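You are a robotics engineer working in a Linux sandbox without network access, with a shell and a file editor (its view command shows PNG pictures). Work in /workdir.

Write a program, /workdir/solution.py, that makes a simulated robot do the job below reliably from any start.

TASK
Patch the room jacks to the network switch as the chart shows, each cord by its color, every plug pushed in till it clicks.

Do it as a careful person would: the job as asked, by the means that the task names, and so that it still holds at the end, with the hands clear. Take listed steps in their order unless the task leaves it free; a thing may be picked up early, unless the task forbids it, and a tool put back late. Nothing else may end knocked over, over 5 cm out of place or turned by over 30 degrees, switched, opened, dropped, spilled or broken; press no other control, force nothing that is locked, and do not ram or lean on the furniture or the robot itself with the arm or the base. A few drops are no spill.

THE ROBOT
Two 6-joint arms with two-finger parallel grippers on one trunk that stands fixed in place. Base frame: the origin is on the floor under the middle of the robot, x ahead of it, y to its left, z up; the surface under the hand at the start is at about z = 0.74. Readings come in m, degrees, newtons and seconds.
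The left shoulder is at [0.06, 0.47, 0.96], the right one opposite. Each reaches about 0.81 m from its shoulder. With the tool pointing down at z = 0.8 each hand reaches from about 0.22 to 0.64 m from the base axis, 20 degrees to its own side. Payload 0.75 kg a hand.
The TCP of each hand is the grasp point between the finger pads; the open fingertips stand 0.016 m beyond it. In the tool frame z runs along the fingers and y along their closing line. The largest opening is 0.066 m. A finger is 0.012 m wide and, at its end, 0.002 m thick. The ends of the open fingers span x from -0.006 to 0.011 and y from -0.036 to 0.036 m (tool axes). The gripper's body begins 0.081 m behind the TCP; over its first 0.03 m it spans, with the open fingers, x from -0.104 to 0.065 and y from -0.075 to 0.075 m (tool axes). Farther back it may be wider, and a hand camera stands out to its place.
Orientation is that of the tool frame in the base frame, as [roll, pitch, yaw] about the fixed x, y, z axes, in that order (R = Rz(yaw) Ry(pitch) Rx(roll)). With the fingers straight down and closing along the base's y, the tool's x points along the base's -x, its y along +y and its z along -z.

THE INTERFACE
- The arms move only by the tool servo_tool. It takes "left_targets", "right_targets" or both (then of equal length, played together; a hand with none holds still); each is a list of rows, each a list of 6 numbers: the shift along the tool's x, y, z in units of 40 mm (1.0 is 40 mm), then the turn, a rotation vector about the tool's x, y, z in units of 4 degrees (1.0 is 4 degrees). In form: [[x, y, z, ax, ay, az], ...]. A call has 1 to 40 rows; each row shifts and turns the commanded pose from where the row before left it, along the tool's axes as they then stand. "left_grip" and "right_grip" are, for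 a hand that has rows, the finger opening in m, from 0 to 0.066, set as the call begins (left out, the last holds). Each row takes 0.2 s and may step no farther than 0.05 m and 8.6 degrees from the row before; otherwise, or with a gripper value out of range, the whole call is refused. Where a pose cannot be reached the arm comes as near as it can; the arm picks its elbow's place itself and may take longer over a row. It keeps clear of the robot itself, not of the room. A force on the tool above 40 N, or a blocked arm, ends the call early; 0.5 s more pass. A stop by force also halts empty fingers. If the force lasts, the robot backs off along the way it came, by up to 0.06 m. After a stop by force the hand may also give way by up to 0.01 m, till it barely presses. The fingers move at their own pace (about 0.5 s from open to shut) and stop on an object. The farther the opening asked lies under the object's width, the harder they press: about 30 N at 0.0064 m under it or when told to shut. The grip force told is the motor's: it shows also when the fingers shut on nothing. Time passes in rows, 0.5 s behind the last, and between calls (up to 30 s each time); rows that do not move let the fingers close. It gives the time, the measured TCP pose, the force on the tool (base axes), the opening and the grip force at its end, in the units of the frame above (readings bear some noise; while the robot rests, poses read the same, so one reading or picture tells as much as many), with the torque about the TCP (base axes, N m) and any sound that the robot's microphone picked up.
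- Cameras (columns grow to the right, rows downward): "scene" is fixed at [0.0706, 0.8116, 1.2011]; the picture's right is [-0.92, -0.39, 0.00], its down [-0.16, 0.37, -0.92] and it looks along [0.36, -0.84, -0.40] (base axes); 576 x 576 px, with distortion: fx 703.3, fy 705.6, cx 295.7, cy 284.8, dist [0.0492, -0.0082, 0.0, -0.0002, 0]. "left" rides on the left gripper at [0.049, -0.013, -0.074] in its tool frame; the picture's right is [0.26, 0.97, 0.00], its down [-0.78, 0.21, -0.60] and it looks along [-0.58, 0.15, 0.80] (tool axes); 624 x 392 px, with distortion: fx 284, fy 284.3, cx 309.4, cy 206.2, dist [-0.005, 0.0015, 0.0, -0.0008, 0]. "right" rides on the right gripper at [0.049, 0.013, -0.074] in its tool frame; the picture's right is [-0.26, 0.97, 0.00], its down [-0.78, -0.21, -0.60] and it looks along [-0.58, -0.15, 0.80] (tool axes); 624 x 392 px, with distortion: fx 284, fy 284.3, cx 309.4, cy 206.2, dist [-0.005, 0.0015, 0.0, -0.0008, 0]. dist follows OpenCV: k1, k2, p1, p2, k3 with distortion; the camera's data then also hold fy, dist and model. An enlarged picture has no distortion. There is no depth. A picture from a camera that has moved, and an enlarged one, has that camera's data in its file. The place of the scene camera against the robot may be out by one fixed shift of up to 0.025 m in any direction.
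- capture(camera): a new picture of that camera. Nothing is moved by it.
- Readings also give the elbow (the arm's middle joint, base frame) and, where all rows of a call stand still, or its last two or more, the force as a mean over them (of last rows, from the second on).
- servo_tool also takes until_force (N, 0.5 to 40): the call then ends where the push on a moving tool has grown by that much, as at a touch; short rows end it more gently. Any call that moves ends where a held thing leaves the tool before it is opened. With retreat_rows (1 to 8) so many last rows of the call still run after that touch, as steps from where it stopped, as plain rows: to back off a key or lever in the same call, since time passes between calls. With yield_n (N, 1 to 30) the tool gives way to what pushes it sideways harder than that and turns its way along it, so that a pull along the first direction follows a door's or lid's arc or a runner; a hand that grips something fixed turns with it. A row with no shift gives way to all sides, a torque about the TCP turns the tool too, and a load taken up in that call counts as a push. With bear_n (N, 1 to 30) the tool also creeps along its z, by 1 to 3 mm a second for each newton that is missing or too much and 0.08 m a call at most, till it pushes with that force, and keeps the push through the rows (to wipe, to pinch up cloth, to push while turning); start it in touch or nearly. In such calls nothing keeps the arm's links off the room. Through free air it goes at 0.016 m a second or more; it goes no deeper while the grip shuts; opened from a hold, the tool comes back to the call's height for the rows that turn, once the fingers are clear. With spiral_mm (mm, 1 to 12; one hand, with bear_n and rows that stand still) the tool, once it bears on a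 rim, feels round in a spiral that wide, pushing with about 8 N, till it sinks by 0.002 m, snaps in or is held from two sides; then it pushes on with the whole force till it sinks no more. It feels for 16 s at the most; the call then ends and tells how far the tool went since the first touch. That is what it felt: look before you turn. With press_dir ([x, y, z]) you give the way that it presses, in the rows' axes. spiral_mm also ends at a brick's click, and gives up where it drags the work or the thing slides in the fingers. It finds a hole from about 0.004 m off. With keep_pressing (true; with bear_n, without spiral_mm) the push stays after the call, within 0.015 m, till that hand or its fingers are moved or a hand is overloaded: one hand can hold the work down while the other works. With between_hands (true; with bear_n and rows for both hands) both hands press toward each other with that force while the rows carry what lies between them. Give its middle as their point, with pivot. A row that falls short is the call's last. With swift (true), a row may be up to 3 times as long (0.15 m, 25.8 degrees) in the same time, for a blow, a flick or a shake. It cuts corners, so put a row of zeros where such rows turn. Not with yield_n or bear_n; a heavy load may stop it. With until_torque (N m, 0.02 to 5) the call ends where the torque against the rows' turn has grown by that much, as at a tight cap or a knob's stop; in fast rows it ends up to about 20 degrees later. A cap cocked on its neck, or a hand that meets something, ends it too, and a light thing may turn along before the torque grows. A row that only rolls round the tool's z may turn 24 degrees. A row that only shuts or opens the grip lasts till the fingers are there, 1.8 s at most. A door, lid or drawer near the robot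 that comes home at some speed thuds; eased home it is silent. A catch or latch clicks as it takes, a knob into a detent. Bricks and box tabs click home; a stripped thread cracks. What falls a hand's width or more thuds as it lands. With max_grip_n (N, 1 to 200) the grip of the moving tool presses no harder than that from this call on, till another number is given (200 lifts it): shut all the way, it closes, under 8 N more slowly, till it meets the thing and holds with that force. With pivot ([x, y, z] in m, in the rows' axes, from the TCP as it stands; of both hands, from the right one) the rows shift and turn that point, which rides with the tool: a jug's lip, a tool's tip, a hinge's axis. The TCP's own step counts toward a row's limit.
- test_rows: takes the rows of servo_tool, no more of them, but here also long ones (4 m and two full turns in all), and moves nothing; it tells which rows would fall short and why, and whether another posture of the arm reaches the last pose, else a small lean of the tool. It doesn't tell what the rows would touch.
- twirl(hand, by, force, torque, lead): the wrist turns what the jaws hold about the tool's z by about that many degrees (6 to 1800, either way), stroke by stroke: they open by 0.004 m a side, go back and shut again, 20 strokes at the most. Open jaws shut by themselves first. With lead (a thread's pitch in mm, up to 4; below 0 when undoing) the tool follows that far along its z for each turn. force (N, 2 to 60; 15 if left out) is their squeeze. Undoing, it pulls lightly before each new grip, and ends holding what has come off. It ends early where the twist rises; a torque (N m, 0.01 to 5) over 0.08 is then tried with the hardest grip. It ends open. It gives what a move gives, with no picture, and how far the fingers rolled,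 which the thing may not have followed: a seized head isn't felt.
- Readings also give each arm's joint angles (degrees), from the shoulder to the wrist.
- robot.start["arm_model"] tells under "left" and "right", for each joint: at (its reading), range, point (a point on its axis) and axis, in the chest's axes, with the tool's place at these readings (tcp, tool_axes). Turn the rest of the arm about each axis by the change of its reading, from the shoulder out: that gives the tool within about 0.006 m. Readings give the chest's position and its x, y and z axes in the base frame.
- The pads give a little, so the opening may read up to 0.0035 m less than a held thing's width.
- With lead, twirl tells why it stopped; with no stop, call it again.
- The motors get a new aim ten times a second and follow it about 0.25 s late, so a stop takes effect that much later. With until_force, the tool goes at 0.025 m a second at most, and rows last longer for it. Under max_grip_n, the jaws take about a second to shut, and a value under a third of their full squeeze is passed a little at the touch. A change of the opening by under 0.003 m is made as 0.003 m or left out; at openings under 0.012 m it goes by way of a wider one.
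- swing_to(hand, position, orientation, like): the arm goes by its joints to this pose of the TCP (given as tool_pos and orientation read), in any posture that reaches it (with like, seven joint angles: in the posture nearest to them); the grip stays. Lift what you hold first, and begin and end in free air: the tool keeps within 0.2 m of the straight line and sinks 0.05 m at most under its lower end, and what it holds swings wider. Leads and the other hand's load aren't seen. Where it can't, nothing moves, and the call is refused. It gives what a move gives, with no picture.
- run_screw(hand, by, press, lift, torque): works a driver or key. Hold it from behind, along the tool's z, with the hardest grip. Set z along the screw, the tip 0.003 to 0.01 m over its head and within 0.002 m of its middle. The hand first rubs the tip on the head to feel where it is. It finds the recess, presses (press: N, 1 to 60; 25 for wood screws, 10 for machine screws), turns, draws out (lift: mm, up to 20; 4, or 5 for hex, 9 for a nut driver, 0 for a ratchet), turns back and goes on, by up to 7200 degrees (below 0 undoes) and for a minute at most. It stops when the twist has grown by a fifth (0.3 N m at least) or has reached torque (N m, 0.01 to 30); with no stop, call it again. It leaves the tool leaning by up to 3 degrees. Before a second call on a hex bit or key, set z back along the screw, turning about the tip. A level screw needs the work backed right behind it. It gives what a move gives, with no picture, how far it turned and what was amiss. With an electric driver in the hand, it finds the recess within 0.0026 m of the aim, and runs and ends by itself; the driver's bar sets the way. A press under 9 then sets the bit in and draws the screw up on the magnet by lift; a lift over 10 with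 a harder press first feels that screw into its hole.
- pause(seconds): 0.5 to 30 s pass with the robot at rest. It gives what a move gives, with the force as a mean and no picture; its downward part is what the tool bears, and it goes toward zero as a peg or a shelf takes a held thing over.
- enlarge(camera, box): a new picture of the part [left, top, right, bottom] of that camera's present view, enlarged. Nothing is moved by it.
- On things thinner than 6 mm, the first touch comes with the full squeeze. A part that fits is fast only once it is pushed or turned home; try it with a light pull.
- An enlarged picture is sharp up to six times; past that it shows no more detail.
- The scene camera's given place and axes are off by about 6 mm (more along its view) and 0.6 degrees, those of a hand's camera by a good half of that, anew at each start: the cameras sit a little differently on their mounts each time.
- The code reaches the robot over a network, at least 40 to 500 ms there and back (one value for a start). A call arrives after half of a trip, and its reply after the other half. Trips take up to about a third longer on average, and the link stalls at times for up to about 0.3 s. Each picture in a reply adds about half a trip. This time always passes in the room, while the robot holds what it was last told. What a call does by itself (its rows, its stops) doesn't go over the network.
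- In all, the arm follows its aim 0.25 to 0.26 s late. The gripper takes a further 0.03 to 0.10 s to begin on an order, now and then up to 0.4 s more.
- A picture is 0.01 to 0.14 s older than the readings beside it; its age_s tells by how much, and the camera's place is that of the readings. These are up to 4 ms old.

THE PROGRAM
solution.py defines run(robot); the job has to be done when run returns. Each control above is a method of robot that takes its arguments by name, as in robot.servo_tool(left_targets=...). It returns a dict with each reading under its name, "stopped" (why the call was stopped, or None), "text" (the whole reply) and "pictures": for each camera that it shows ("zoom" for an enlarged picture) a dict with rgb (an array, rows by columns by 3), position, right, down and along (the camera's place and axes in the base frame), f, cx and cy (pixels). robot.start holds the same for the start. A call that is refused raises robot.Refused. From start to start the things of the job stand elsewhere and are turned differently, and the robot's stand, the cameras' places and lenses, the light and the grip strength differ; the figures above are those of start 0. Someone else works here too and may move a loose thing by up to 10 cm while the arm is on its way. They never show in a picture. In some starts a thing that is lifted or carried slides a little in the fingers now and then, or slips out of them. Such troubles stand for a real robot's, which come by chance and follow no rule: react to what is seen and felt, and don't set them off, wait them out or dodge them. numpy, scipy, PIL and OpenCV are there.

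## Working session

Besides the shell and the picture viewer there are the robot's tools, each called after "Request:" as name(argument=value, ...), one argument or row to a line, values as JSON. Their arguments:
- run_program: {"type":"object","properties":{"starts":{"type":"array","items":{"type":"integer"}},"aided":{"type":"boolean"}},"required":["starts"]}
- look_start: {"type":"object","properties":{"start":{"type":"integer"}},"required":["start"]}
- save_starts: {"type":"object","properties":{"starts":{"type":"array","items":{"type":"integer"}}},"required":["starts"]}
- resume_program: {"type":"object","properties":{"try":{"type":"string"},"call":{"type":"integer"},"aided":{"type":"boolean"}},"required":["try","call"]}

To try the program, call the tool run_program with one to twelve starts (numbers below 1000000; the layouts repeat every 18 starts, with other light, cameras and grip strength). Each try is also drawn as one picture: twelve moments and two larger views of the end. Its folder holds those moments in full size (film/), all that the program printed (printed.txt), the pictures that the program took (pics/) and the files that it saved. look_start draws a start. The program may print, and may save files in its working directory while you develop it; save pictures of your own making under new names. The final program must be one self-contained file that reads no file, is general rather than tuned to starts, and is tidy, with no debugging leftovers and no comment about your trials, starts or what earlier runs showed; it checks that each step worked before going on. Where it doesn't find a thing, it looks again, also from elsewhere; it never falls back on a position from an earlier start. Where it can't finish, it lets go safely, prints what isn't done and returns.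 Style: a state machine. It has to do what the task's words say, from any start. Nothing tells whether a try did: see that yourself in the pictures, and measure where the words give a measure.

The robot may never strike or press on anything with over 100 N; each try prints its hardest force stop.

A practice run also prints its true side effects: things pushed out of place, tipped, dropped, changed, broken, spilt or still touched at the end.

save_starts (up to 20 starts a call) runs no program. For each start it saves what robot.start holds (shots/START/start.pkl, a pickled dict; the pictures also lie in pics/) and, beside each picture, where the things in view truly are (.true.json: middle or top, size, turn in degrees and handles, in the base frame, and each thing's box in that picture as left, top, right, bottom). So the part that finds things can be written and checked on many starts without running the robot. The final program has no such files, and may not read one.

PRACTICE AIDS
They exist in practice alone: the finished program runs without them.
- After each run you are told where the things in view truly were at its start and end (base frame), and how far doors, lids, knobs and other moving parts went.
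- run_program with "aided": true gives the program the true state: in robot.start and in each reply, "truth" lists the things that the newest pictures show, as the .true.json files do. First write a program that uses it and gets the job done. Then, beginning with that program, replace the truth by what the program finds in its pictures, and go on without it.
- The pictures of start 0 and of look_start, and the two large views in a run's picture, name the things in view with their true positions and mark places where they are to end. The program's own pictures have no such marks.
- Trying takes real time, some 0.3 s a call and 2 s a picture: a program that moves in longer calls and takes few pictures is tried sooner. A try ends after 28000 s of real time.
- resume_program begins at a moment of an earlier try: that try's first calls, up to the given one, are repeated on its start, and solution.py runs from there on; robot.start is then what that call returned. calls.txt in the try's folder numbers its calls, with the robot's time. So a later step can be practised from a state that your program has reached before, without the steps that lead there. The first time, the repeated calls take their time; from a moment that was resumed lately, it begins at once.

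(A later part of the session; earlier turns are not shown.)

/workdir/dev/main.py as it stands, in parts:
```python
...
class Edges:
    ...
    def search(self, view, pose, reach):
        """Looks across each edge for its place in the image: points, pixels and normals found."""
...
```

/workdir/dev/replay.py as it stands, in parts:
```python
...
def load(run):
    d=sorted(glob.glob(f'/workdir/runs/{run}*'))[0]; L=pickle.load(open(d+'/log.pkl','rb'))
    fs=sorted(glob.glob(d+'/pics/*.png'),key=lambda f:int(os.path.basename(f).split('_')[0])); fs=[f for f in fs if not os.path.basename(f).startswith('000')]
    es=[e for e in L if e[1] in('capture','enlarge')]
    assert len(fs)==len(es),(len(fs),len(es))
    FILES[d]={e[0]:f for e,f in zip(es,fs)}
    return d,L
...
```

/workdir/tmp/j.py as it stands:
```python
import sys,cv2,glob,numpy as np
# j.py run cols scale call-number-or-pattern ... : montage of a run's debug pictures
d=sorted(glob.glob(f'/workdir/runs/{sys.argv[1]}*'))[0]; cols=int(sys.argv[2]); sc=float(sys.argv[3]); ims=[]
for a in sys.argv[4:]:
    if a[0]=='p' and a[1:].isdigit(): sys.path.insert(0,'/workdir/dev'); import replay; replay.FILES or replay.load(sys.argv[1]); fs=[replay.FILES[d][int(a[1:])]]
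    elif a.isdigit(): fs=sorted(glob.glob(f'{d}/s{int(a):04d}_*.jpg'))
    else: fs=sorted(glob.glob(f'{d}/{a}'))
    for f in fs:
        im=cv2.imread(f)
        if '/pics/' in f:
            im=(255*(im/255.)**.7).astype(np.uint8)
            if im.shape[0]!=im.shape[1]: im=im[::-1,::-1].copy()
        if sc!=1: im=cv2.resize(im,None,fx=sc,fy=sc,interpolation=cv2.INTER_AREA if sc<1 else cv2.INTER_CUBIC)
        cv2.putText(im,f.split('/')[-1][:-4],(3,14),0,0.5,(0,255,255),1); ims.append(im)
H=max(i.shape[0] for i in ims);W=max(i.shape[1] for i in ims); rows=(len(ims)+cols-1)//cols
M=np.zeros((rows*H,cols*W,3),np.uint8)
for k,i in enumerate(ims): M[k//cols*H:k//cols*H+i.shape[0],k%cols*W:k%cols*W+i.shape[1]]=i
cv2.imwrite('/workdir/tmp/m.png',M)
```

```bash
cd /workdir; for s in 0 1 2 12; do echo == $s; grep -E "RESULT|SETBACK|PLAN" runs/025_start$s/log.txt | sed 's/  */ /g' | cut -c1-130 | head -48; done
```

```text
== 0
[42] PLAN left green [-33.3 -98.4 -43.6 0. 0. 60.6] jack 7 grasp [-22. -18. 0.] 20 rest None 3.3
[66] RESULT 0 spiral [0.8 0.8] 2.8 False [([0.443, 0.04, 0.787], -90.0, 97)]
[75] RESULT 1 circle [ 0. -0.6] 6.3 False [([0.447, 0.04, 0.789], -90.0, 92)]
[85] RESULT 2 tiltUN [-1.2 -0.3] 1.5 False [([0.441, 0.039, 0.782], -90.0, 103)]
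[89] SETBACK aim the plug sits badly in the fingers
[112] PLAN left red [-58.8 89.3 -43.6 0. 0. -53.1] jack 1 grasp [ -0. -18. 0.] 22 rest None 3.5
[134] RESULT 0 spiral [0.8 0.8] 13.5 True [([0.452, 0.27, 0.791], -90.0, 88)]
[144] RESULT 1 circle [ 0. -0.6] 4.5 False [([0.444, 0.27, 0.791], -90.0, 87)]
[154] RESULT 2 tiltUN [-1.2 -0.3] 7.8 False [([0.447, 0.27, 0.791], -90.0, 89)]
[164] RESULT 3 tiltDN [-0.2 -1.2] 6.4 False [([0.446, 0.27, 0.792], -90.0, 86)]
[174] RESULT 4 tiltUF [-1.2 1.3] 7.3 False [([0.448, 0.27, 0.79], -90.0, 91)]
[184] RESULT 5 tiltDF [ 0.4 -0.7] 3.4 False [([0.445, 0.27, 0.789], -90.0, 92)]
[194] RESULT 6 plain [-0.2 1.2] 0.4 False [([0.441, 0.268, 0.793], -90.0, 88)]
[203] RESULT 7 spiral [1. 0.9] 7.5 False [([0.44, 0.272, 0.795], -90.0, 93)]
[207] SETBACK aim the plug sits badly in the fingers
[232] PLAN left red [-65.6 53. -43.6 0. 0. -1.1] jack 1 grasp [ -0. -25. 0.] 22 rest None 3.9
[245] SETBACK carry the plug sits badly in the fingers
[268] PLAN left red [-66.8 26.4 -43.6 0. 0. -20.5] jack 1 grasp [ -0. -18. 0.] 22 rest None 4.0
[291] RESULT 0 spiral [0.8 0.8] 10.1 False [([0.449, 0.27, 0.79], -89.0, 89)]
[300] RESULT 1 circle [ 0. -0.6] 6.2 False [([0.447, 0.27, 0.791], -90.0, 87)]
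[310] RESULT 2 tiltUN [-1.2 -0.3] 7.7 False [([0.448, 0.27, 0.791], -90.0, 88)]
[320] RESULT 3 tiltDN [-0.2 -1.2] 6.7 False [([0.447, 0.27, 0.79], -90.0, 91)]
[330] RESULT 4 tiltUF [-1.2 1.3] 8.1 False [([0.449, 0.27, 0.79], -89.0, 91)]
[340] RESULT 5 tiltDF [ 0.4 -0.7] 1.5 False [([0.443, 0.271, 0.789], -90.0, 93)]
[350] RESULT 6 plain [-0.2 1.2] 1.1 False [([0.442, 0.27, 0.792], -90.0, 88)]
[359] RESULT 7 spiral [1. 0.9] 8.2 False [([0.447, 0.27, 0.791], -90.0, 87)]
[368] RESULT 8 circle [-0.3 -0. ] 3.9 False [([0.444, 0.27, 0.792], -90.0, 86)]
[378] RESULT 9 tiltUN [ 0.5 -1.1] 8.8 False [([0.448, 0.27, 0.789], -90.0, 92)]
[388] RESULT 10 tiltDN [ 0.1 -0.6] 5.0 False [([0.444, 0.27, 0.792], -90.0, 86)]
[398] RESULT 11 tiltUF [ 1. -1.1] 2.8 False [([0.442, 0.271, 0.783], -90.0, 103)]
[402] SETBACK aim the plug sits badly in the fingers
[426] PLAN left green [-70.2 -73.6 -43.6 0. 0. 19.6] jack 7 grasp [ -0. -25. 0.] 22 rest None 4.2
[449] RESULT 0 spiral [0.8 0.8] 8.8 False [([0.449, 0.04, 0.789], -90.0, 91)]
[458] RESULT 1 circle [ 0. -0.6] 5.5 False [([0.447, 0.04, 0.791], -90.0, 86)]
[468] RESULT 2 tiltUN [-1.2 -0.3] 6.3 False [([0.447, 0.04, 0.791], -90.0, 87)]
[478] RESULT 3 tiltDN [-0.2 -1.2] 7.3 False [([0.447, 0.04, 0.79], -90.0, 91)]
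[488] RESULT 4 tiltUF [-1.2 1.3] 6.9 False [([0.448, 0.04, 0.79], -89.0, 91)]
[498] RESULT 5 tiltDF [ 0.4 -0.7] 3.4 False [([0.444, 0.039, 0.785], -89.0, 103)]
[508] RESULT 6 plain [-0.2 1.2] -0.2 False [([0.44, 0.038, 0.792], -90.0, 88)]
[517] RESULT 7 spiral [1. 0.9] 1.9 False [([0.442, 0.04, 0.788], -90.0, 89)]
[526] RESULT 8 circle [-0.3 -0. ] 6.6 False [([0.447, 0.04, 0.79], -90.0, 90)]
[536] RESULT 9 tiltUN [ 0.5 -1.1] 7.2 False [([0.447, 0.04, 0.789], -91.0, 93)]
[538] SETBACK aim the left arm's move was cut short
[563] PLAN left green [ -56.3 -122. -43.6 0. 0. -8.4] jack 7 grasp [ -0. -32. 0.] 22 rest None 3.4
[586] RESULT 0 spiral [0.8 0.8] 6.8 False [([0.447, 0.039, 0.791], -88.0, 86)]
[595] RESULT 1 circle [ 0. -0.6] -1.1 False [([0.44, 0.035, 0.788], -90.0, 89)]
[605] RESULT 2 tiltUN [-1.2 -0.3] 5.7 False [([0.445, 0.04, 0.793], -90.0, 82)]
[615] RESULT 3 tiltDN [-0.2 -1.2] 6.9 False [([0.447, 0.04, 0.791], -90.0, 87)]
== 1
[39] PLAN left red [ -45.9 50.2 -43.6 0. 0. -119.7] jack 1 grasp [ -0. 32. 180.] 22 rest [-115. 100. -43.6 0. 0. -119.7] 4.3
[71] PLAN left green [-25.8 -79.7 -43.6 0. 0. 82.8] jack 7 grasp [-24. 0. 0.] 16 rest [-85. -40. -43.6 0. 0. 57.8] 5.9
[103] PLAN left green [-56.3 -62. -43.6 0. 0. 30.2] jack 7 grasp [ -0. -25. 0.] 22 rest None 3.4
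[126] RESULT 0 spiral [0.8 0.8] 0.2 False [([0.49, 0.086, 0.792], -90.0, 88)]
[135] RESULT 1 circle [ 0. -0.6] 5.8 False [([0.496, 0.09, 0.79], -90.0, 89)]
[145] RESULT 2 tiltUN [-1.2 -0.3] 8.2 False [([0.497, 0.09, 0.789], -89.0, 91)]
[155] RESULT 3 tiltDN [-0.2 -1.2] 6.0 False [([0.496, 0.09, 0.791], -90.0, 87)]
[165] RESULT 4 tiltUF [-1.2 1.3] 6.7 False [([0.498, 0.09, 0.789], -89.0, 92)]
[175] RESULT 5 tiltDF [ 0.4 -0.7] 2.5 False [([0.495, 0.09, 0.788], -90.0, 94)]
[185] RESULT 6 plain [-0.2 1.2] 4.7 False [([0.497, 0.09, 0.791], -90.0, 87)]
[194] RESULT 7 spiral [1. 0.9] 1.0 False [([0.491, 0.088, 0.789], -90.0, 89)]
[203] RESULT 8 circle [-0.3 -0. ] 5.4 False [([0.496, 0.09, 0.791], -90.0, 87)]
[213] RESULT 9 tiltUN [ 0.5 -1.1] 7.6 False [([0.497, 0.09, 0.789], -90.0, 93)]
[223] RESULT 10 tiltDN [ 0.1 -0.6] 6.0 False [([0.496, 0.09, 0.791], -90.0, 88)]
[233] RESULT 11 tiltUF [ 1. -1.1] 6.7 False [([0.498, 0.09, 0.79], -90.0, 90)]
[243] RESULT 12 tiltDF [0.5 1. ] 3.4 False [([0.496, 0.09, 0.791], -90.0, 89)]
[253] RESULT 13 plain [-0.7 1. ] 4.8 False [([0.495, 0.09, 0.791], -90.0, 87)]
[262] RESULT 14 spiral [ 1. -1.3] 3.2 False [([0.494, 0.09, 0.789], -90.0, 93)]
[271] RESULT 15 circle [ 0.5 -1.3] 3.7 False [([0.495, 0.09, 0.791], -90.0, 89)]
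[281] RESULT 16 tiltUN [ 0. -0.2] 7.3 False [([0.497, 0.09, 0.79], -90.0, 89)]
[291] RESULT 17 tiltDN [-0.8 -0.5] 5.2 False [([0.495, 0.09, 0.791], -90.0, 87)]
[301] RESULT 18 tiltUF [ 0.8 -0.5] 6.3 False [([0.498, 0.09, 0.789], -90.0, 93)]
[311] RESULT 19 tiltDF [-0.9 0.5] 2.9 False [([0.495, 0.09, 0.792], -90.0, 86)]
[321] RESULT 20 plain [-0.1 0.8] 4.7 False [([0.495, 0.09, 0.791], -90.0, 87)]
[330] RESULT 21 spiral [-0.7 -0.5] 0.9 False [([0.49, 0.086, 0.79], -90.0, 86)]
[339] RESULT 22 circle [0.8 0. ] 4.2 False [([0.494, 0.09, 0.791], -90.0, 87)]
[349] RESULT 23 tiltUN [ 0. -0.7] 8.1 False [([0.497, 0.09, 0.79], -90.0, 91)]
[359] RESULT 24 tiltDN [-1.3 1.1] 7.1 False [([0.497, 0.09, 0.79], -90.0, 89)]
[369] RESULT 25 tiltUF [-1.1 0.9] 6.3 False [([0.498, 0.09, 0.79], -90.0, 90)]
[379] RESULT 26 tiltDF [-0.3 1.2] 2.1 False [([0.494, 0.09, 0.791], -90.0, 88)]
[389] RESULT 27 plain [-0.3 1.1] 3.5 False [([0.494, 0.09, 0.792], -90.0, 84)]
== 2
[39] PLAN right green [ -61.7 -111. -43.6 0. 0. 109.1] jack 7 grasp [-16. -25. -0.] 20 rest None 3.7
[62] RESULT 0 spiral [0.8 0.8] 1.2 False [([0.44, -0.057, 0.79], -90.0, 85)]
[71] RESULT 1 circle [ 0. -0.6] 4.1 False [([0.445, -0.06, 0.788], -91.0, 94)]
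[81] RESULT 2 tiltUN [-1.2 -0.3] 3.9 False [([0.444, -0.06, 0.792], -90.0, 86)]
[91] RESULT 3 tiltDN [-0.2 -1.2] 6.4 False [([0.446, -0.06, 0.791], -90.0, 88)]
[101] RESULT 4 tiltUF [-1.2 1.3] 6.8 False [([0.448, -0.06, 0.79], -91.0, 89)]
[111] RESULT 5 tiltDF [ 0.4 -0.7] 3.2 False [([0.444, -0.06, 0.787], -91.0, 99)]
[121] RESULT 6 plain [-0.2 1.2] 2.9 False [([0.444, -0.06, 0.79], -90.0, 89)]
[130] RESULT 7 spiral [1. 0.9] 0.8 False [([0.44, -0.06, 0.781], -90.0, 90)]
[139] RESULT 8 circle [-0.3 -0. ] 3.5 False [([0.444, -0.06, 0.789], -90.0, 93)]
[149] RESULT 9 tiltUN [ 0.5 -1.1] 4.0 False [([0.445, -0.06, 0.789], -90.0, 93)]
[153] SETBACK aim the plug sits badly in the fingers
[176] PLAN left red [-20.4 13.8 -43.6 0. 0. -83. ] jack 1 grasp [32. 0. 0.] 16 rest [-100. 80. -43.6 0. 0. -83. ] 4.1
[221] PLAN right green [-60.6 -85.4 -43.6 0. 0. -17.1] jack 7 grasp [ -0. -25. 0.] 22 rest None 3.6
[234] SETBACK carry the plug sits badly in the fingers
[293] PLAN left red [-71.2 63. -43.6 0. 0. -83.5] jack 1 grasp [ 8. -25. 0.] 20 rest None 4.3
[316] RESULT 0 spiral [0.8 0.8] 11.3 False [([0.451, 0.17, 0.79], -90.0, 89)]
[325] RESULT 1 circle [ 0. -0.6] 6.0 False [([0.447, 0.17, 0.789], -90.0, 93)]
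[335] RESULT 2 tiltUN [-1.2 -0.3] 7.5 False [([0.447, 0.17, 0.789], -90.0, 92)]
[345] RESULT 3 tiltDN [-0.2 -1.2] 7.7 False [([0.447, 0.17, 0.79], -90.0, 91)]
[355] RESULT 4 tiltUF [-1.2 1.3] 7.4 False [([0.448, 0.17, 0.789], -89.0, 92)]
[359] SETBACK aim the plug sits badly in the fingers
[421] PLAN left red [-79.1 29.5 -43.6 0. 0. -8.9] jack 1 grasp [ -0. -32. 0.] 22 rest None 4.7
[437] SETBACK carry the plug sits badly in the fingers
[502] PLAN right green [ -93.6 -120.9 -43.6 0. 0. -19.9] jack 7 grasp [ -0. -32. 0.] 22 rest None 5.6
[505] SETBACK take the plug is not where it was
[568] PLAN left red [-98.1 134.3 -43.6 0. 0. 3.6] jack 1 grasp [ -0. -18. 0.] 22 rest None 5.9
[581] SETBACK carry the plug sits badly in the fingers
[640] PLAN right green [ -93.9 -121.4 -43.6 0. 0. -19.8] jack 7 grasp [ -0. -38. 0.] 22 rest None 6.5
[646] SETBACK take the plug is not where it was
[686] PLAN right green [-90.7 -93.2 -43.6 0. 0. -14.3] jack 7 grasp [ -0. -32. 0.] 22 rest None 5.4
[710] RESULT 0 spiral [0.8 0.8] 6.0 False [([0.447, -0.059, 0.792], -91.0, 85)]
[719] RESULT 1 circle [ 0. -0.6] 6.5 False [([0.447, -0.06, 0.79], -91.0, 90)]
[729] RESULT 2 tiltUN [-1.2 -0.3] 5.1 False [([0.446, -0.06, 0.791], -90.0, 89)]
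[739] RESULT 3 tiltDN [-0.2 -1.2] 5.6 False [([0.446, -0.06, 0.791], -91.0, 89)]
[749] RESULT 4 tiltUF [-1.2 1.3] 6.2 False [([0.447, -0.06, 0.791], -91.0, 88)]
[759] RESULT 5 tiltDF [ 0.4 -0.7] 3.5 False [([0.444, -0.059, 0.786], -91.0, 99)]
[763] SETBACK aim the plug sits badly in the fingers
[807] PLAN right green [-66.5 -57.9 -43.6 0. 0. -0.5] jack 7 grasp [ -0. -18. 0.] 22 rest None 4.0
[831] RESULT 0 spiral [0.8 0.8] 0.7 False [([0.44, -0.055, 0.791], -91.0, 87)]
[840] RESULT 1 circle [ 0. -0.6] 3.9 False [([0.444, -0.06, 0.791], -90.0, 87)]
[850] RESULT 2 tiltUN [-1.2 -0.3] 7.6 False [([0.447, -0.06, 0.79], -90.0, 91)]
[860] RESULT 3 tiltDN [-0.2 -1.2] 3.5 False [([0.444, -0.06, 0.791], -90.0, 89)]
[870] RESULT 4 tiltUF [-1.2 1.3] 3.6 False [([0.444, -0.06, 0.791], -91.0, 88)]
[880] RESULT 5 tiltDF [ 0.4 -0.7] 5.1 False [([0.445, -0.06, 0.792], -90.0, 86)]
[890] RESULT 6 plain [-0.2 1.2] 4.9 False [([0.444, -0.06, 0.791], -90.0, 87)]
[899] RESULT 7 spiral [1. 0.9] 5.1 False [([0.445, -0.06, 0.79], -91.0, 90)]
[908] RESULT 8 circle [-0.3 -0. ] 6.0 False [([0.446, -0.06, 0.791], -90.0, 87)]
== 12
[41] PLAN left green [-24.2 -30.2 -43.6 0. 0. 83.8] jack 7 grasp [-24. 0. 180.] 16 rest [-100. -60. -43.6 0. 0. 83.8] 4.4
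[73] PLAN left green [-69.9 -47.6 -43.6 0. 0. 85.6] jack 7 grasp [ -8. -25. 0.] 20 rest None 4.2
[96] RESULT 0 spiral [0.8 0.8] 10.4 False [([0.401, 0.09, 0.79], -90.0, 89)]
[105] RESULT 1 circle [ 0. -0.6] 6.7 False [([0.398, 0.09, 0.79], -89.0, 90)]
[115] RESULT 2 tiltUN [-1.2 -0.3] 6.8 False [([0.397, 0.09, 0.791], -90.0, 86)]
[125] RESULT 3 tiltDN [-0.2 -1.2] 6.7 False [([0.397, 0.09, 0.79], -90.0, 91)]
[135] RESULT 4 tiltUF [-1.2 1.3] 6.6 False [([0.398, 0.089, 0.788], -87.0, 95)]
[145] RESULT 5 tiltDF [ 0.4 -0.7] 0.2 False [([0.391, 0.092, 0.776], -90.0, 106)]
[149] SETBACK aim the plug sits badly in the fingers
[195] PLAN left red [ -24.4 55. -43.6 0. 0. -100.4] jack 1 grasp [40. 0. 0.] 16 rest [-70. -80. -43.6 0. 0. -50.4] 8.6
[254] PLAN left red [-31.4 3.8 -43.6 0. 0. -29.1] jack 1 grasp [ -0. -18. 0.] 22 rest None 1.9
[277] RESULT 0 spiral [0.8 0.8] 11.2 True [([0.402, 0.32, 0.791], -89.0, 88)]
[287] RESULT 1 circle [ 0. -0.6] 5.9 False [([0.398, 0.32, 0.79], -90.0, 89)]
[297] RESULT 2 tiltUN [-1.2 -0.3] 7.0 False [([0.398, 0.32, 0.789], -90.0, 91)]
[307] RESULT 3 tiltDN [-0.2 -1.2] 7.6 False [([0.397, 0.32, 0.791], -90.0, 88)]
[317] RESULT 4 tiltUF [-1.2 1.3] 7.6 False [([0.399, 0.32, 0.789], -89.0, 92)]
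[327] RESULT 5 tiltDF [ 0.4 -0.7] 4.7 False [([0.396, 0.32, 0.788], -90.0, 94)]
[337] RESULT 6 plain [-0.2 1.2] 4.9 False [([0.396, 0.32, 0.792], -90.0, 86)]
[345] RESULT 7 spiral [1. 0.9] 11.5 True [([0.402, 0.32, 0.791], -90.0, 88)]
[355] RESULT 8 circle [-0.3 -0. ] 6.1 False [([0.397, 0.32, 0.79], -90.0, 89)]
[365] RESULT 9 tiltUN [ 0.5 -1.1] 8.1 False [([0.398, 0.32, 0.789], -90.0, 91)]
[375] RESULT 10 tiltDN [ 0.1 -0.6] 6.4 False [([0.397, 0.32, 0.791], -90.0, 87)]
[385] RESULT 11 tiltUF [ 1. -1.1] 1.0 False [([0.392, 0.32, 0.782], -90.0, 103)]
[389] SETBACK aim the plug sits badly in the fingers
[437] PLAN left red [-67.1 57.3 -43.6 0. 0. -0.6] jack 1 grasp [ -0. -38. 0.] 22 rest None 4.0
[461] RESULT 0 spiral [0.8 0.8] 10.8 False [([0.396, 0.32, 0.792], -89.0, 84)]
[470] RESULT 1 circle [ 0. -0.6] 7.0 False [([0.398, 0.32, 0.79], -91.0, 90)]
[480] RESULT 2 tiltUN [-1.2 -0.3] 8.2 False [([0.397, 0.32, 0.792], -90.0, 84)]
[484] SETBACK aim the plug sits badly in the fingers
[486] SETBACK recover the left arm's move was cut short
[532] PLAN left red [-35.4 143.3 -43.6 0. 0. -2.7] jack 1 grasp [ 8. -18. 0.] 20 rest None 2.1
[555] RESULT 0 spiral [0.8 0.8] 12.8 True [([0.403, 0.32, 0.79], -90.0, 89)]
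[565] RESULT 1 circle [ 0. -0.6] 6.4 False [([0.398, 0.32, 0.79], -90.0, 90)]
[575] RESULT 2 tiltUN [-1.2 -0.3] 8.4 False [([0.398, 0.32, 0.789], -90.0, 93)]
[585] RESULT 3 tiltDN [-0.2 -1.2] 6.8 False [([0.397, 0.32, 0.79], -90.0, 90)]
[595] RESULT 4 tiltUF [-1.2 1.3] 7.4 False [([0.398, 0.319, 0.789], -88.0, 93)]
[605] RESULT 5 tiltDF [ 0.4 -0.7] 5.0 False [([0.396, 0.32, 0.789], -90.0, 93)]
[615] RESULT 6 plain [-0.2 1.2] 4.6 False [([0.395, 0.32, 0.792], -90.0, 86)]
[624] RESULT 7 spiral [1. 0.9] 9.3 False [([0.399, 0.32, 0.79], -90.0, 90)]
[633] RESULT 8 circle [-0.3 -0. ] 6.5 False [([0.397, 0.32, 0.79], -90.0, 89)]
[643] RESULT 9 tiltUN [ 0.5 -1.1] 2.0 False [([0.392, 0.321, 0.785], -90.0, 97)]
[647] SETBACK aim the plug sits badly in the fingers
[696] PLAN left red [-42.5 48.1 -43.6 0. 0. -14.6] jack 1 grasp [ -0. -38. 0.] 22 rest None 3.2
[720] RESULT 0 spiral [0.8 0.8] 10.5 False [([0.396, 0.319, 0.793], -89.0, 81)]
[724] SETBACK aim the plug sits badly in the fingers
[727] SETBACK recover the left arm's move was cut short
[729] SETBACK recover the left arm's move was cut short
[775] PLAN left red [-46.5 104.2 -43.6 0. 0. 3.3] jack 1 grasp [ -0. -38. 0.] 22 rest None 2.8
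```

```bash
cd /workdir; cat > tmp/w3.py <<'E'
import re,sys,glob,collections,numpy as np
sys.path.insert(0,'tmp')
PAN={0:.466,1:.516,2:.466,3:.516,4:.516,5:.466,6:.416,7:.416,8:.466,9:.466,10:.466,11:.516,12:.416,13:.466,14:.416,15:.466,16:.466,17:.516}
R=collections.defaultdict(list); D=[]
for d in sorted(glob.glob(f'runs/{sys.argv[1]}*')):
    s=int(d.split('start')[1])%18
    for l in open(d+'/log.txt'):
        m=re.search(r'RESULT (\d+) (\w+) \[(.*?)\] (\S+) (\w+) \[\(\[(.*?)\], (.*?), (\d+)\)',l)
        if m:
            x=float(m[6].split(',')[0]); dep=(x-PAN[s]+.0247)*1000; R[m[2]].append((dep,int(m[8]),float(m[4]))); D.append((dep,float(m[4])))
for k,v in R.items():
    v=np.array(v); ok=(v[:,0]>2.2)&(abs(v[:,1]-90)<8); print(k,len(v),'entered %.0f%%'%(100*ok.mean()),'median depth %.1f'%np.median(v[ok,0]),'swivel>8',(abs(v[:,1]-90)>=8).sum())
D=np.array(D); print('blocked read',np.sort(D[D[:,0]<1.5,1])); print('entered read',np.sort(D[D[:,0]>2.2,1])[:40])
E
python3 tmp/w3.py 025; grep -E -A9 "TRIAL (2 tiltUN)" runs/025_start0/log.txt | sed 's/  */ /g' | cut -c1-150| head -24; grep -B3 SETBACK runs/025_start12/log.txt | grep -E "held" | cut -c1-100; grep -B3 SETBACK runs/025_start2/log.txt | grep -E "held" | cut -c1-100
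```

```text
spiral 37 entered 68% median depth 6.7 swivel>8 3
circle 33 entered 97% median depth 5.7 swivel>8 0
tiltUN 32 entered 88% median depth 5.7 swivel>8 2
tiltDN 26 entered 85% median depth 5.2 swivel>8 3
tiltUF 26 entered 88% median depth 6.7 swivel>8 3
tiltDF 21 entered 62% median depth 3.7 swivel>8 7
plain 18 entered 72% median depth 3.7 swivel>8 0
blocked read [-1.1 -0.2 -0.2  0.2  0.2  0.2  0.4  0.5  0.5  0.7  0.8  0.9  1.   1.
  1.1  1.2  1.2  1.5  1.9  2.   2.2  2.2  2.8  7.5]
entered read [2.1 2.4 2.5 2.6 2.8 2.9 2.9 3.2 3.2 3.2 3.4 3.4 3.4 3.5 3.5 3.5 3.5 3.6
 3.7 3.7 3.7 3.8 3.9 3.9 3.9 4.  4.  4.1 4.2 4.2 4.5 4.6 4.6 4.6 4.6 4.6
 4.7 4.7 4.7 4.7]
[80] TRIAL 2 tiltUN True [-1.2 -0.3]
[81] travel left miss [ 0.7 -2.8 3.7] lag [-0.08 0.16 -1.04 -0.18 0.56 0.13] [ 10. -13. 2.]
[81] tip in [ 0.7 -4.3 3.1 -0.3 5.9 -6.2] [ 10. -13. 2.] False
[82] tip slid [ 1.2 -0.4 0.3 0.4 6. -6.8] [-6. -2. -1.] False
[83] tip straight [ 1.6 -0.6 -7.8 0.8 0.9 -0.2] [ 7. -18. 5.] False
[84] tip 7 [ 1.5 -0.6 -7.9 0.7 0.9 -0.3] [ 5. -16. 4.] False
[85] RESULT 2 tiltUN [-1.2 -0.3] 1.5 False [([0.441, 0.039, 0.782], -90.0, 103)]
[87] travel left miss [-1.1 0.1 -0.9] lag [-0.08 0.04 0.1 0.01 0.07 0.17] [-8. 11. -4.]
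[88] travel left miss [-0.4 -0.6 -0.5] lag [-0.02 0.14 -0.21 -0.21 0.15 0.32] [ 3. -4. -2.]
[89] held [ -2.1 0.1 4.6 -0.2 -25.4 -0. ] 0.82
--
[149] TRIAL 2 tiltUN True [-1.2 -0.3]
[150] travel left miss [-0. 0.1 1.5] lag [ 0.08 -0.25 0.07 -0.26 0.07 0.65] [-1. -0. -1.]
[150] tip in [ 0. -1.4 0.9 -0.1 6. -6.4] [-1. -0. -1.] False
[151] tip slid [ 2.9 1.5 1.8 0. 6.1 -6.3] [-4. -3. -9.] False
[152] tip straight [ 7.9 -0.2 0.1 -0.2 -0.1 -0.1] [ 5. -5. 5.] False
[153] tip 7 [ 7.8 -0.2 0.2 -0.2 -0.1 0.1] [-10. 4. 2.] False
[154] RESULT 2 tiltUN [-1.2 -0.3] 7.8 False [([0.447, 0.27, 0.791], -90.0, 89)]
[156] travel left miss [ 0.7 0.9 -0.8] lag [ 0.22 0.14 -0.03 -0.24 -0.13 0.53] [ 8. -5. -3.]
[157] travel left miss [-0.7 1.1 -1.5] lag [ 0.08 0.13 0.12 -0.01 -0.06 0.14] [ 3. -2. -3.]
[158] held [-0.8 0.3 0.1 0.9 0.2 -0.2] 0.82
--
[305] TRIAL 2 tiltUN True [-1.2 -0.3]
[306] travel left miss [0.8 0.7 1.5] lag [ 0.16 -0.2 -0.04 -0.14 0.09 0.41] [ 2. -1. -0.]
[149]   held [ -1.6   0.1   6.3  -0.3 -17.6  -0.3] 0.88
[389]   held [ -2.3   0.1   3.5  -0.5 -17.5  -0.6] 0.9
[484]   held [-6.2  0.6 -5.1  0.  19.5  0.9] 0.71
[647]   held [ -1.8   0.5   4.7   3.3 -16.    0.9] 0.8
[724]   held [-5.6  0.3 -5.2  0.4 15.8  0.3] 0.79
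[803]   held [-2.2  0.5 -5.5  0.6 15.   0.9] 0.67
[987]   held [ -4.2   0.1   4.4  -0.5 -16.3  -0.6] 0.92
[153]   held [ -4.1   0.1   3.6   0.3 -17.8  -0. ] 0.86
[234]   held [ 2.  -0.3  1.  -3.4 -2.7 -0.6] 0.5
[359]   held [ -0.2   0.2   4.8  -0.3 -17.3  -0.3] 0.87
[435]   held [-3.7  0.7 -0.9  0.8  1.1  0.8] 0.6
[437]   held [-5.5  0.3  0.2 -0.2 -0.6  0.8] 0.82
[581]   held [ 0.1  0.3  1.7 -0.  -5.7 -2.8] 0.4
[763]   held [  0.1  -0.1   4.8   0.1 -16.4  -0.7] 0.86
[980]   held [  0.3   0.    4.6  -0.6 -16.   -0. ] 0.81
[1050]   held [ 0.2 -0.1  1.   0.3 -3.4  0.1] 0.28
```

```bash
cd /workdir; python3 tmp/j.py 025_start0 4 0.75 56 58 66 68 69 77 78 85 88 89 394 398 402 203 207 245
```

```text
(no output)
```

View /workdir/tmp/m.png

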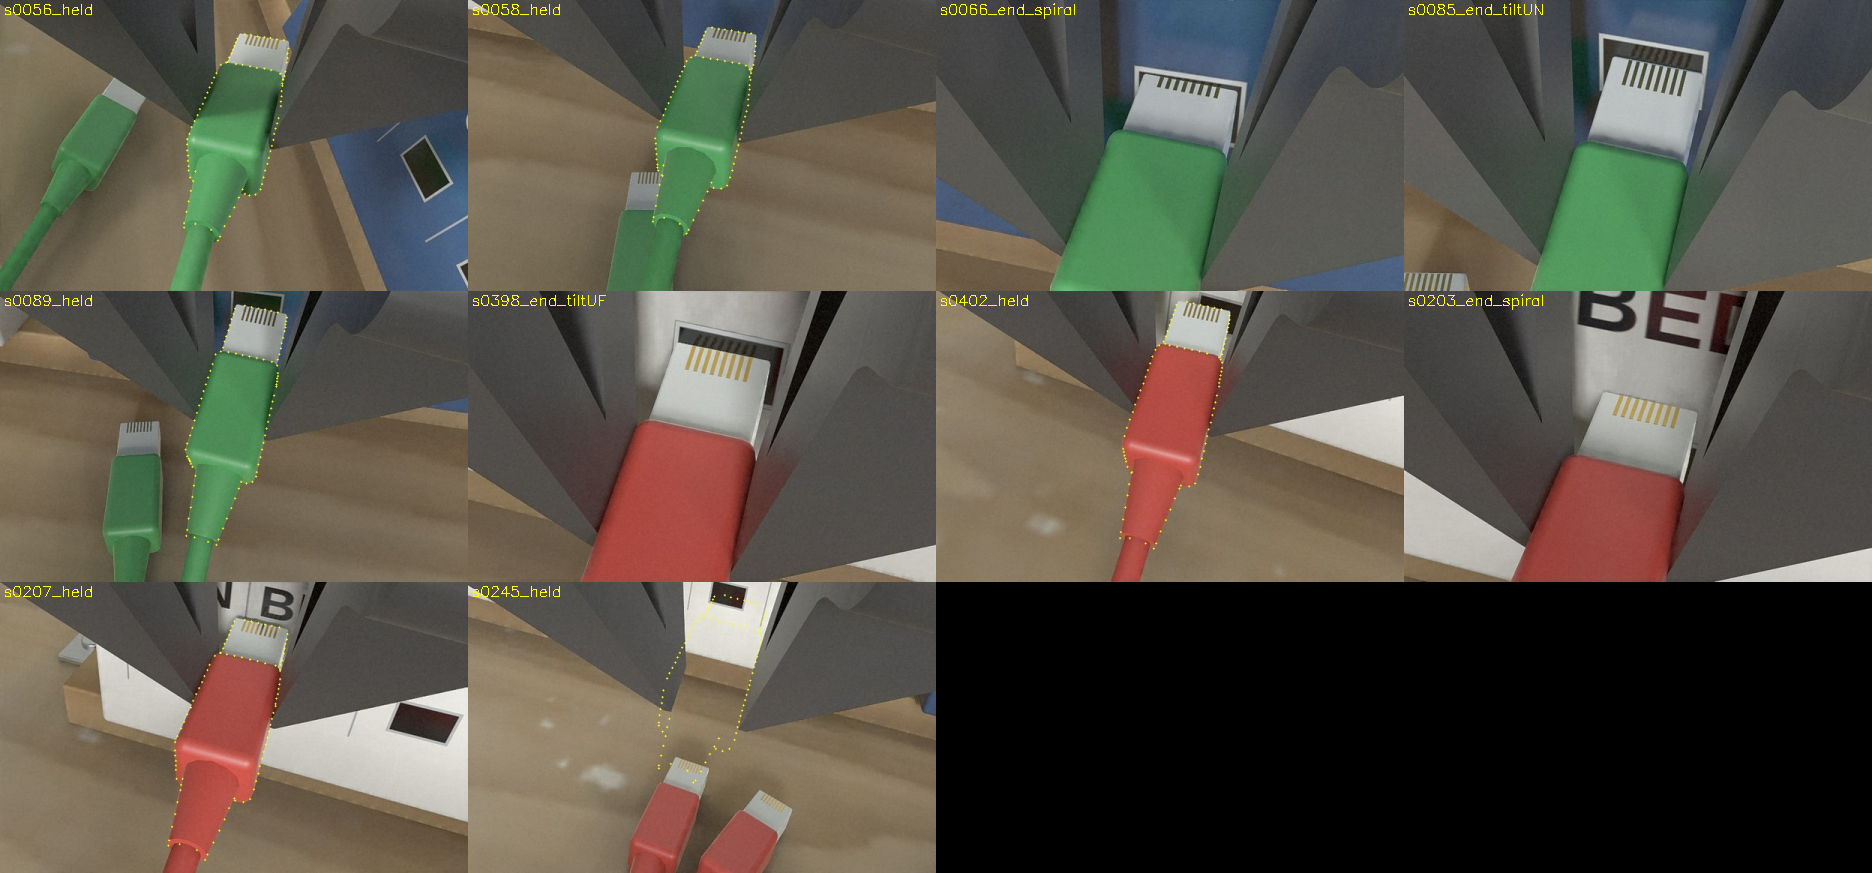

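```bash
cd /workdir; grep -E "^\[24[0-6]\]" runs/025_start0/log.txt | sed 's/  */ /g' | cut -c1-170; python3 - <<'E'
import pickle,sys
sys.path.insert(0,'dev'); import main
for run in ('025_start2','025_start12','025_start0'):
    L=pickle.load(open(f'runs/{run}/log.pkl','rb')); last={}
    print(run)
    plans={int(l.split(']')[0][1:]):' '.join(l.split()[1:4]) for l in open(f'runs/{run}/log.txt') if ' PLAN ' in l}
    seen={}
    for n,name,k,r in L:
        if name=='keep':
            if n in plans and n<720: print(n,plans[n],{c:v for c,v in seen.items()})
            continue
        for c in ('yellow','blue'):
            t=[tuple(int(1000*x) for x in t['centre'][:2]) for t in r.get('truth') or [] if t['name']==c+' plug']
            if len(t)==2: seen[c[0]]=sorted(t)
            t=[tuple(int(1000*x) for x in t['centre']) for t in r.get('truth') or [] if t['name']==c+' patch cord']
            if t: seen[c[0]+'c']=t[0]
E
```

```text
[241] sight plug [-0.7 0.3 -0.1 -0.2 -1.5 0.8] 0.9 0.96
[242] travel left miss [ 3.1 -4.8 9.5] lag [-0.03 -1.18 -0.17 -0.05 -0.13 -0.01] [-6. 2. 13.]
[243] !! ['stopped in row 1 (left hand): the force on the tool passed its limit at 44 N (the readings are from after the stop); the commanded pose is now the measured one
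[243] closed 0.0129 [-9. -6.8 -7.9 1.4 -1.4 -0.5] [-3.48 -0.47 19.46]
[243] STATE lift
[244] travel left miss [ 1.7 -1.6 5.1] lag [ 0.22 -0.69 -0.09 -0.46 -0.25 0.78] [ 0. 0. -3.]
[244] STATE carry
[245] held [ 4.4 0.5 1.2 3.5 -2.7 -0.6] 0.31
[245] SETBACK carry the plug sits badly in the fingers
[245] STATE recover
[246] travel left miss [-0.2 -0.5 0.8] lag [-0.33 -0.04 -0.02 0.59 0.45 -1.17] [-0. -2. -1.]
025_start2
39 PLAN right green {'y': [(254, 93), (302, 91)], 'yc': (282, 215, 743), 'b': [(259, -93), (307, -87)], 'bc': (300, -211, 743)}
176 PLAN left red {'y': [(254, 93), (302, 91)], 'yc': (282, 215, 743), 'b': [(259, -93), (307, -87)], 'bc': (300, -211, 743)}
221 PLAN right green {'y': [(254, 93), (302, 91)], 'yc': (282, 215, 743), 'b': [(259, -93), (307, -87)], 'bc': (300, -211, 743)}
293 PLAN left red {'y': [(254, 93), (302, 91)], 'yc': (282, 215, 743), 'b': [(259, -93), (306, -87)], 'bc': (300, -211, 743)}
421 PLAN left red {'y': [(236, 90), (303, 96)], 'yc': (240, 211, 742), 'b': [(259, -93), (306, -87)], 'bc': (300, -211, 743)}
502 PLAN right green {'y': [(206, 157), (216, 155)], 'yc': (201, 149, 544), 'b': [(259, -93), (306, -87)], 'bc': (300, -211, 743)}
568 PLAN left red {'y': [(206, 157), (216, 155)], 'yc': (201, 149, 544), 'b': [(259, -93), (306, -87)], 'bc': (300, -211, 743)}
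640 PLAN right green {'y': [(206, 157), (216, 155)], 'yc': (201, 149, 544), 'b': [(259, -93), (306, -87)], 'bc': (300, -211, 743)}
686 PLAN right green {'y': [(206, 157), (216, 155)], 'yc': (201, 149, 544), 'b': [(259, -93), (307, -86)], 'bc': (300, -211, 743)}
025_start12
41 PLAN left green {'y': [(243, 210), (290, 200)], 'yc': (293, 325, 743), 'b': [(223, 25), (271, 30)], 'bc': (259, -94, 743)}
73 PLAN left green {'y': [(243, 210), (290, 200)], 'yc': (293, 325, 743), 'b': [(223, 25), (271, 30)], 'bc': (259, -94, 743)}
195 PLAN left red {'y': [(243, 210), (290, 200)], 'yc': (293, 325, 743), 'b': [(194, 12), (216, 3)], 'bc': (251, -104, 743)}
254 PLAN left red {'y': [(243, 210), (290, 200)], 'yc': (293, 324, 743), 'b': [(194, 12), (216, 3)], 'bc': (251, -104, 743)}
437 PLAN left red {'y': [(243, 210), (289, 200)], 'yc': (293, 324, 743), 'b': [(194, 12), (216, 3)], 'bc': (251, -104, 743)}
532 PLAN left red {'y': [(243, 210), (289, 200)], 'yc': (293, 324, 743), 'b': [(194, 12), (216, 3)], 'bc': (251, -104, 743)}
696 PLAN left red {'y': [(243, 210), (289, 200)], 'yc': (293, 324, 743), 'b': [(194, 12), (216, 3)], 'bc': (251, -104, 743)}
025_start0
42 PLAN left green {'y': [(247, 138), (293, 148)], 'yc': (256, 265, 743), 'b': [(263, 29), (306, 53)], 'bc': (338, -68, 743)}
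112 PLAN left red {'y': [(247, 138), (293, 148)], 'yc': (256, 265, 743), 'b': [(262, 30), (303, 52)], 'bc': (338, -68, 743)}
232 PLAN left red {'y': [(247, 137), (294, 148)], 'yc': (247, 263, 743), 'b': [(262, 30), (303, 52)], 'bc': (338, -68, 743)}
268 PLAN left red {'y': [(247, 137), (294, 148)], 'yc': (247, 263, 743), 'b': [(262, 30), (303, 52)], 'bc': (338, -68, 743)}
426 PLAN left green {'y': [(245, 133), (294, 150)], 'yc': (213, 250, 741), 'b': [(262, 30), (303, 52)], 'bc': (338, -68, 743)}
563 PLAN left green {'y': [(245, 133), (294, 150)], 'yc': (213, 250, 741), 'b': [(262, 30), (303, 53)], 'bc': (338, -67, 743)}
```

View /workdir/runs/025_start2/film.png

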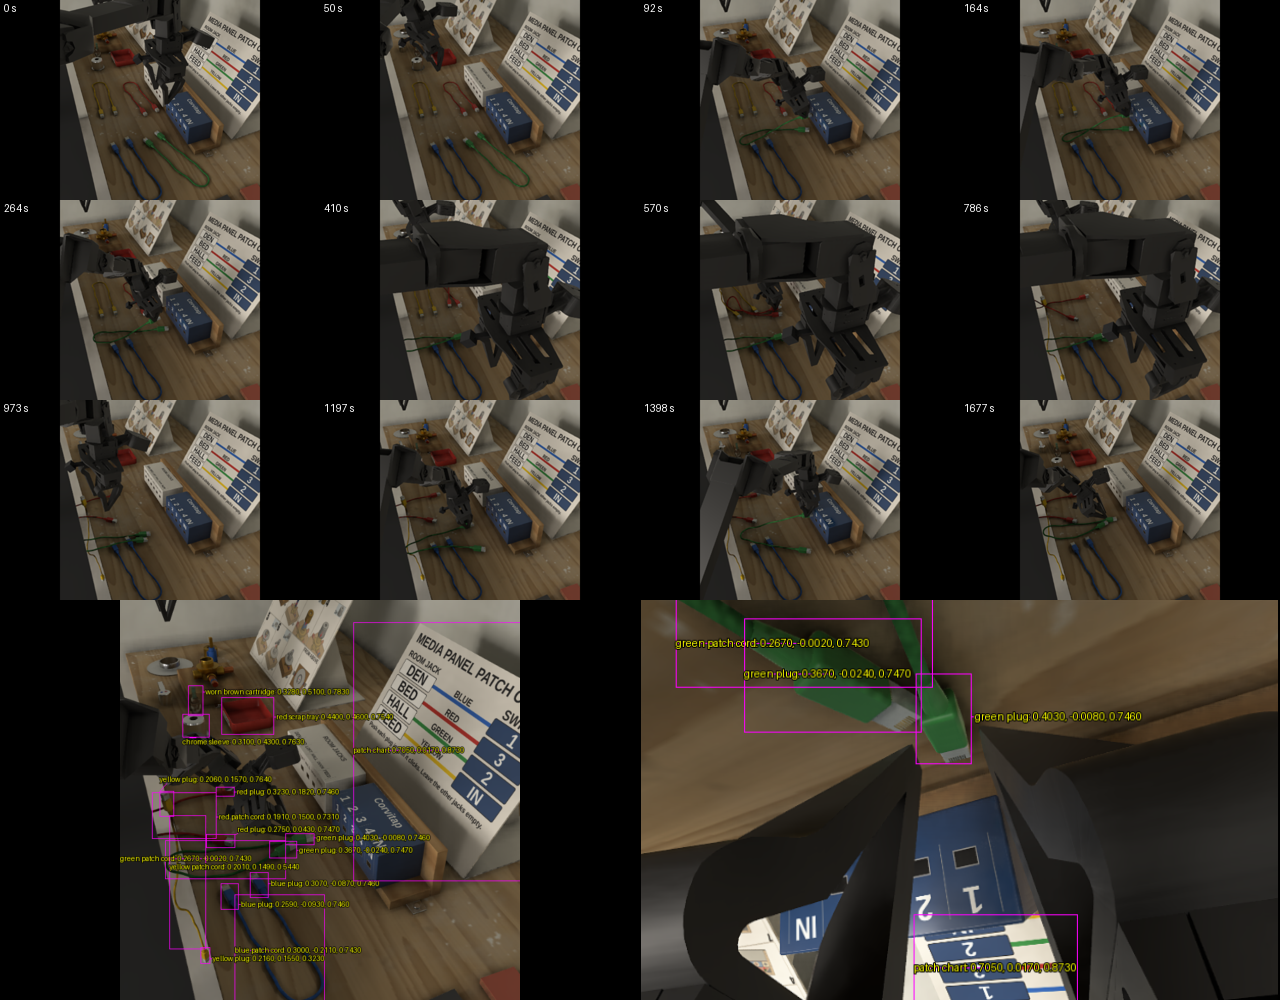

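```bash
cd /workdir; grep -E "  plug |sight plug" runs/025_start2/log.txt | sed 's/  */ /g' | awk '{ if ($(NF-1)<0.62) print }' | cut -c1-90 | awk 'NR%6==1' | head -30; grep -E "  plug green" runs/024_start20/log.txt | sed 's/  */ /g' | sed -n '5,14p'; python3 tmp/j.py 024_start24 4 0.75 482 523 560 597 390 440; cp tmp/m.png tmp/m1.png; python3 tmp/j.py 024_start20 4 0.75 's015*_plug.jpg' 's016[0-6]*_plug.jpg' 390 626; python3 -c "
import cv2,numpy as np
a,b=cv2.imread('tmp/m1.png'),cv2.imread('tmp/m.png'); cv2.imwrite('tmp/m.png',np.vstack([a,b]))"
```

```text
[169] plug blue [-206.3 -146.7 -54.2 -2.5 1.8 -98.3] 0.13 0.45
[227] sight plug [-0.9 -0.4 -3.9 -1.4 -4.1 1.5] 0.41 0.68
[268] plug green [-166.5 -91.5 -51.5 -1.7 1.6 7.8] 0.1 0.45
[289] plug green [ -93.5 -123.8 -51.4 -4.4 9. -25.1] 0.57 0.75
[385] plug green [-198.7 -106. -59.4 -4. -1.2 154.9] 0.1 0.46
[446] plug red [-99.7 131.5 -44.8 6.1 -4.8 1.2] 0.53 0.95
[468] plug blue [-203.5 -106.8 -49.6 -0.2 -4.1 98.1] 0.55 0.63
[491] plug yellow [-269.1 151.4 -53.6 1.1 -2. 11.4] 0.27 0.48
[527] plug green [-212.7 -105. -56.2 1.7 -1.6 28.8] 0.16 0.49
[544] plug green [-159.4 -98. -58.9 0.1 -1.3 50.1] 0.11 0.25
[568] plug yellow [-267. 153.2 -43.3 2. -1.5 41.1] 0.21 0.44
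[604] plug yellow [-253.8 146.5 -52.1 4.4 0.3 87.2] 0.2 0.52
[629] plug green [-208.9 -89.7 -44.9 1.7 -4.6 -83. ] 0.39 0.46
[671] plug yellow [-254.2 142.6 -46.6 1.9 0.3 85.7] 0.23 0.56
[999] plug yellow [-254.9 150. -56.3 -6.9 0.9 94.8] 0.21 0.61
[158] plug green [-67.4 -71.7 -26.9 -0.8 -3.2 12.9] 0.91 0.94
[163] plug green [-66.1 -72. -29.1 -0.6 -3.2 12.3] 0.95 0.91
[164] plug green [-165. -94. -58.9 3.1 -4.9 6.9] 0.48 0.32
[170] plug green [-66.5 -72. -29.3 -0.4 -3.1 12.4] 0.9 0.94
[171] plug green [-163.4 -95.4 -55.8 3.2 1.8 7.9] 0.41 0.24
[172] plug green [-214.5 -99.8 -48.3 3.7 -7.3 5.6] 0.47 0.45
[173] plug green [-200. -101.3 -57.4 4.8 -0.3 162.7] 0.37 0.49
[179] plug green [-66.5 -71.6 -29.3 0.2 -1.6 12.4] 0.9 0.96
[182] plug green [-73.9 -75.5 -41.8 0.6 1.8 3.1] 0.33 0.21
[183] plug green [-66.1 -71.3 -29.7 0.3 -1.7 12.2] 0.91 0.82
```

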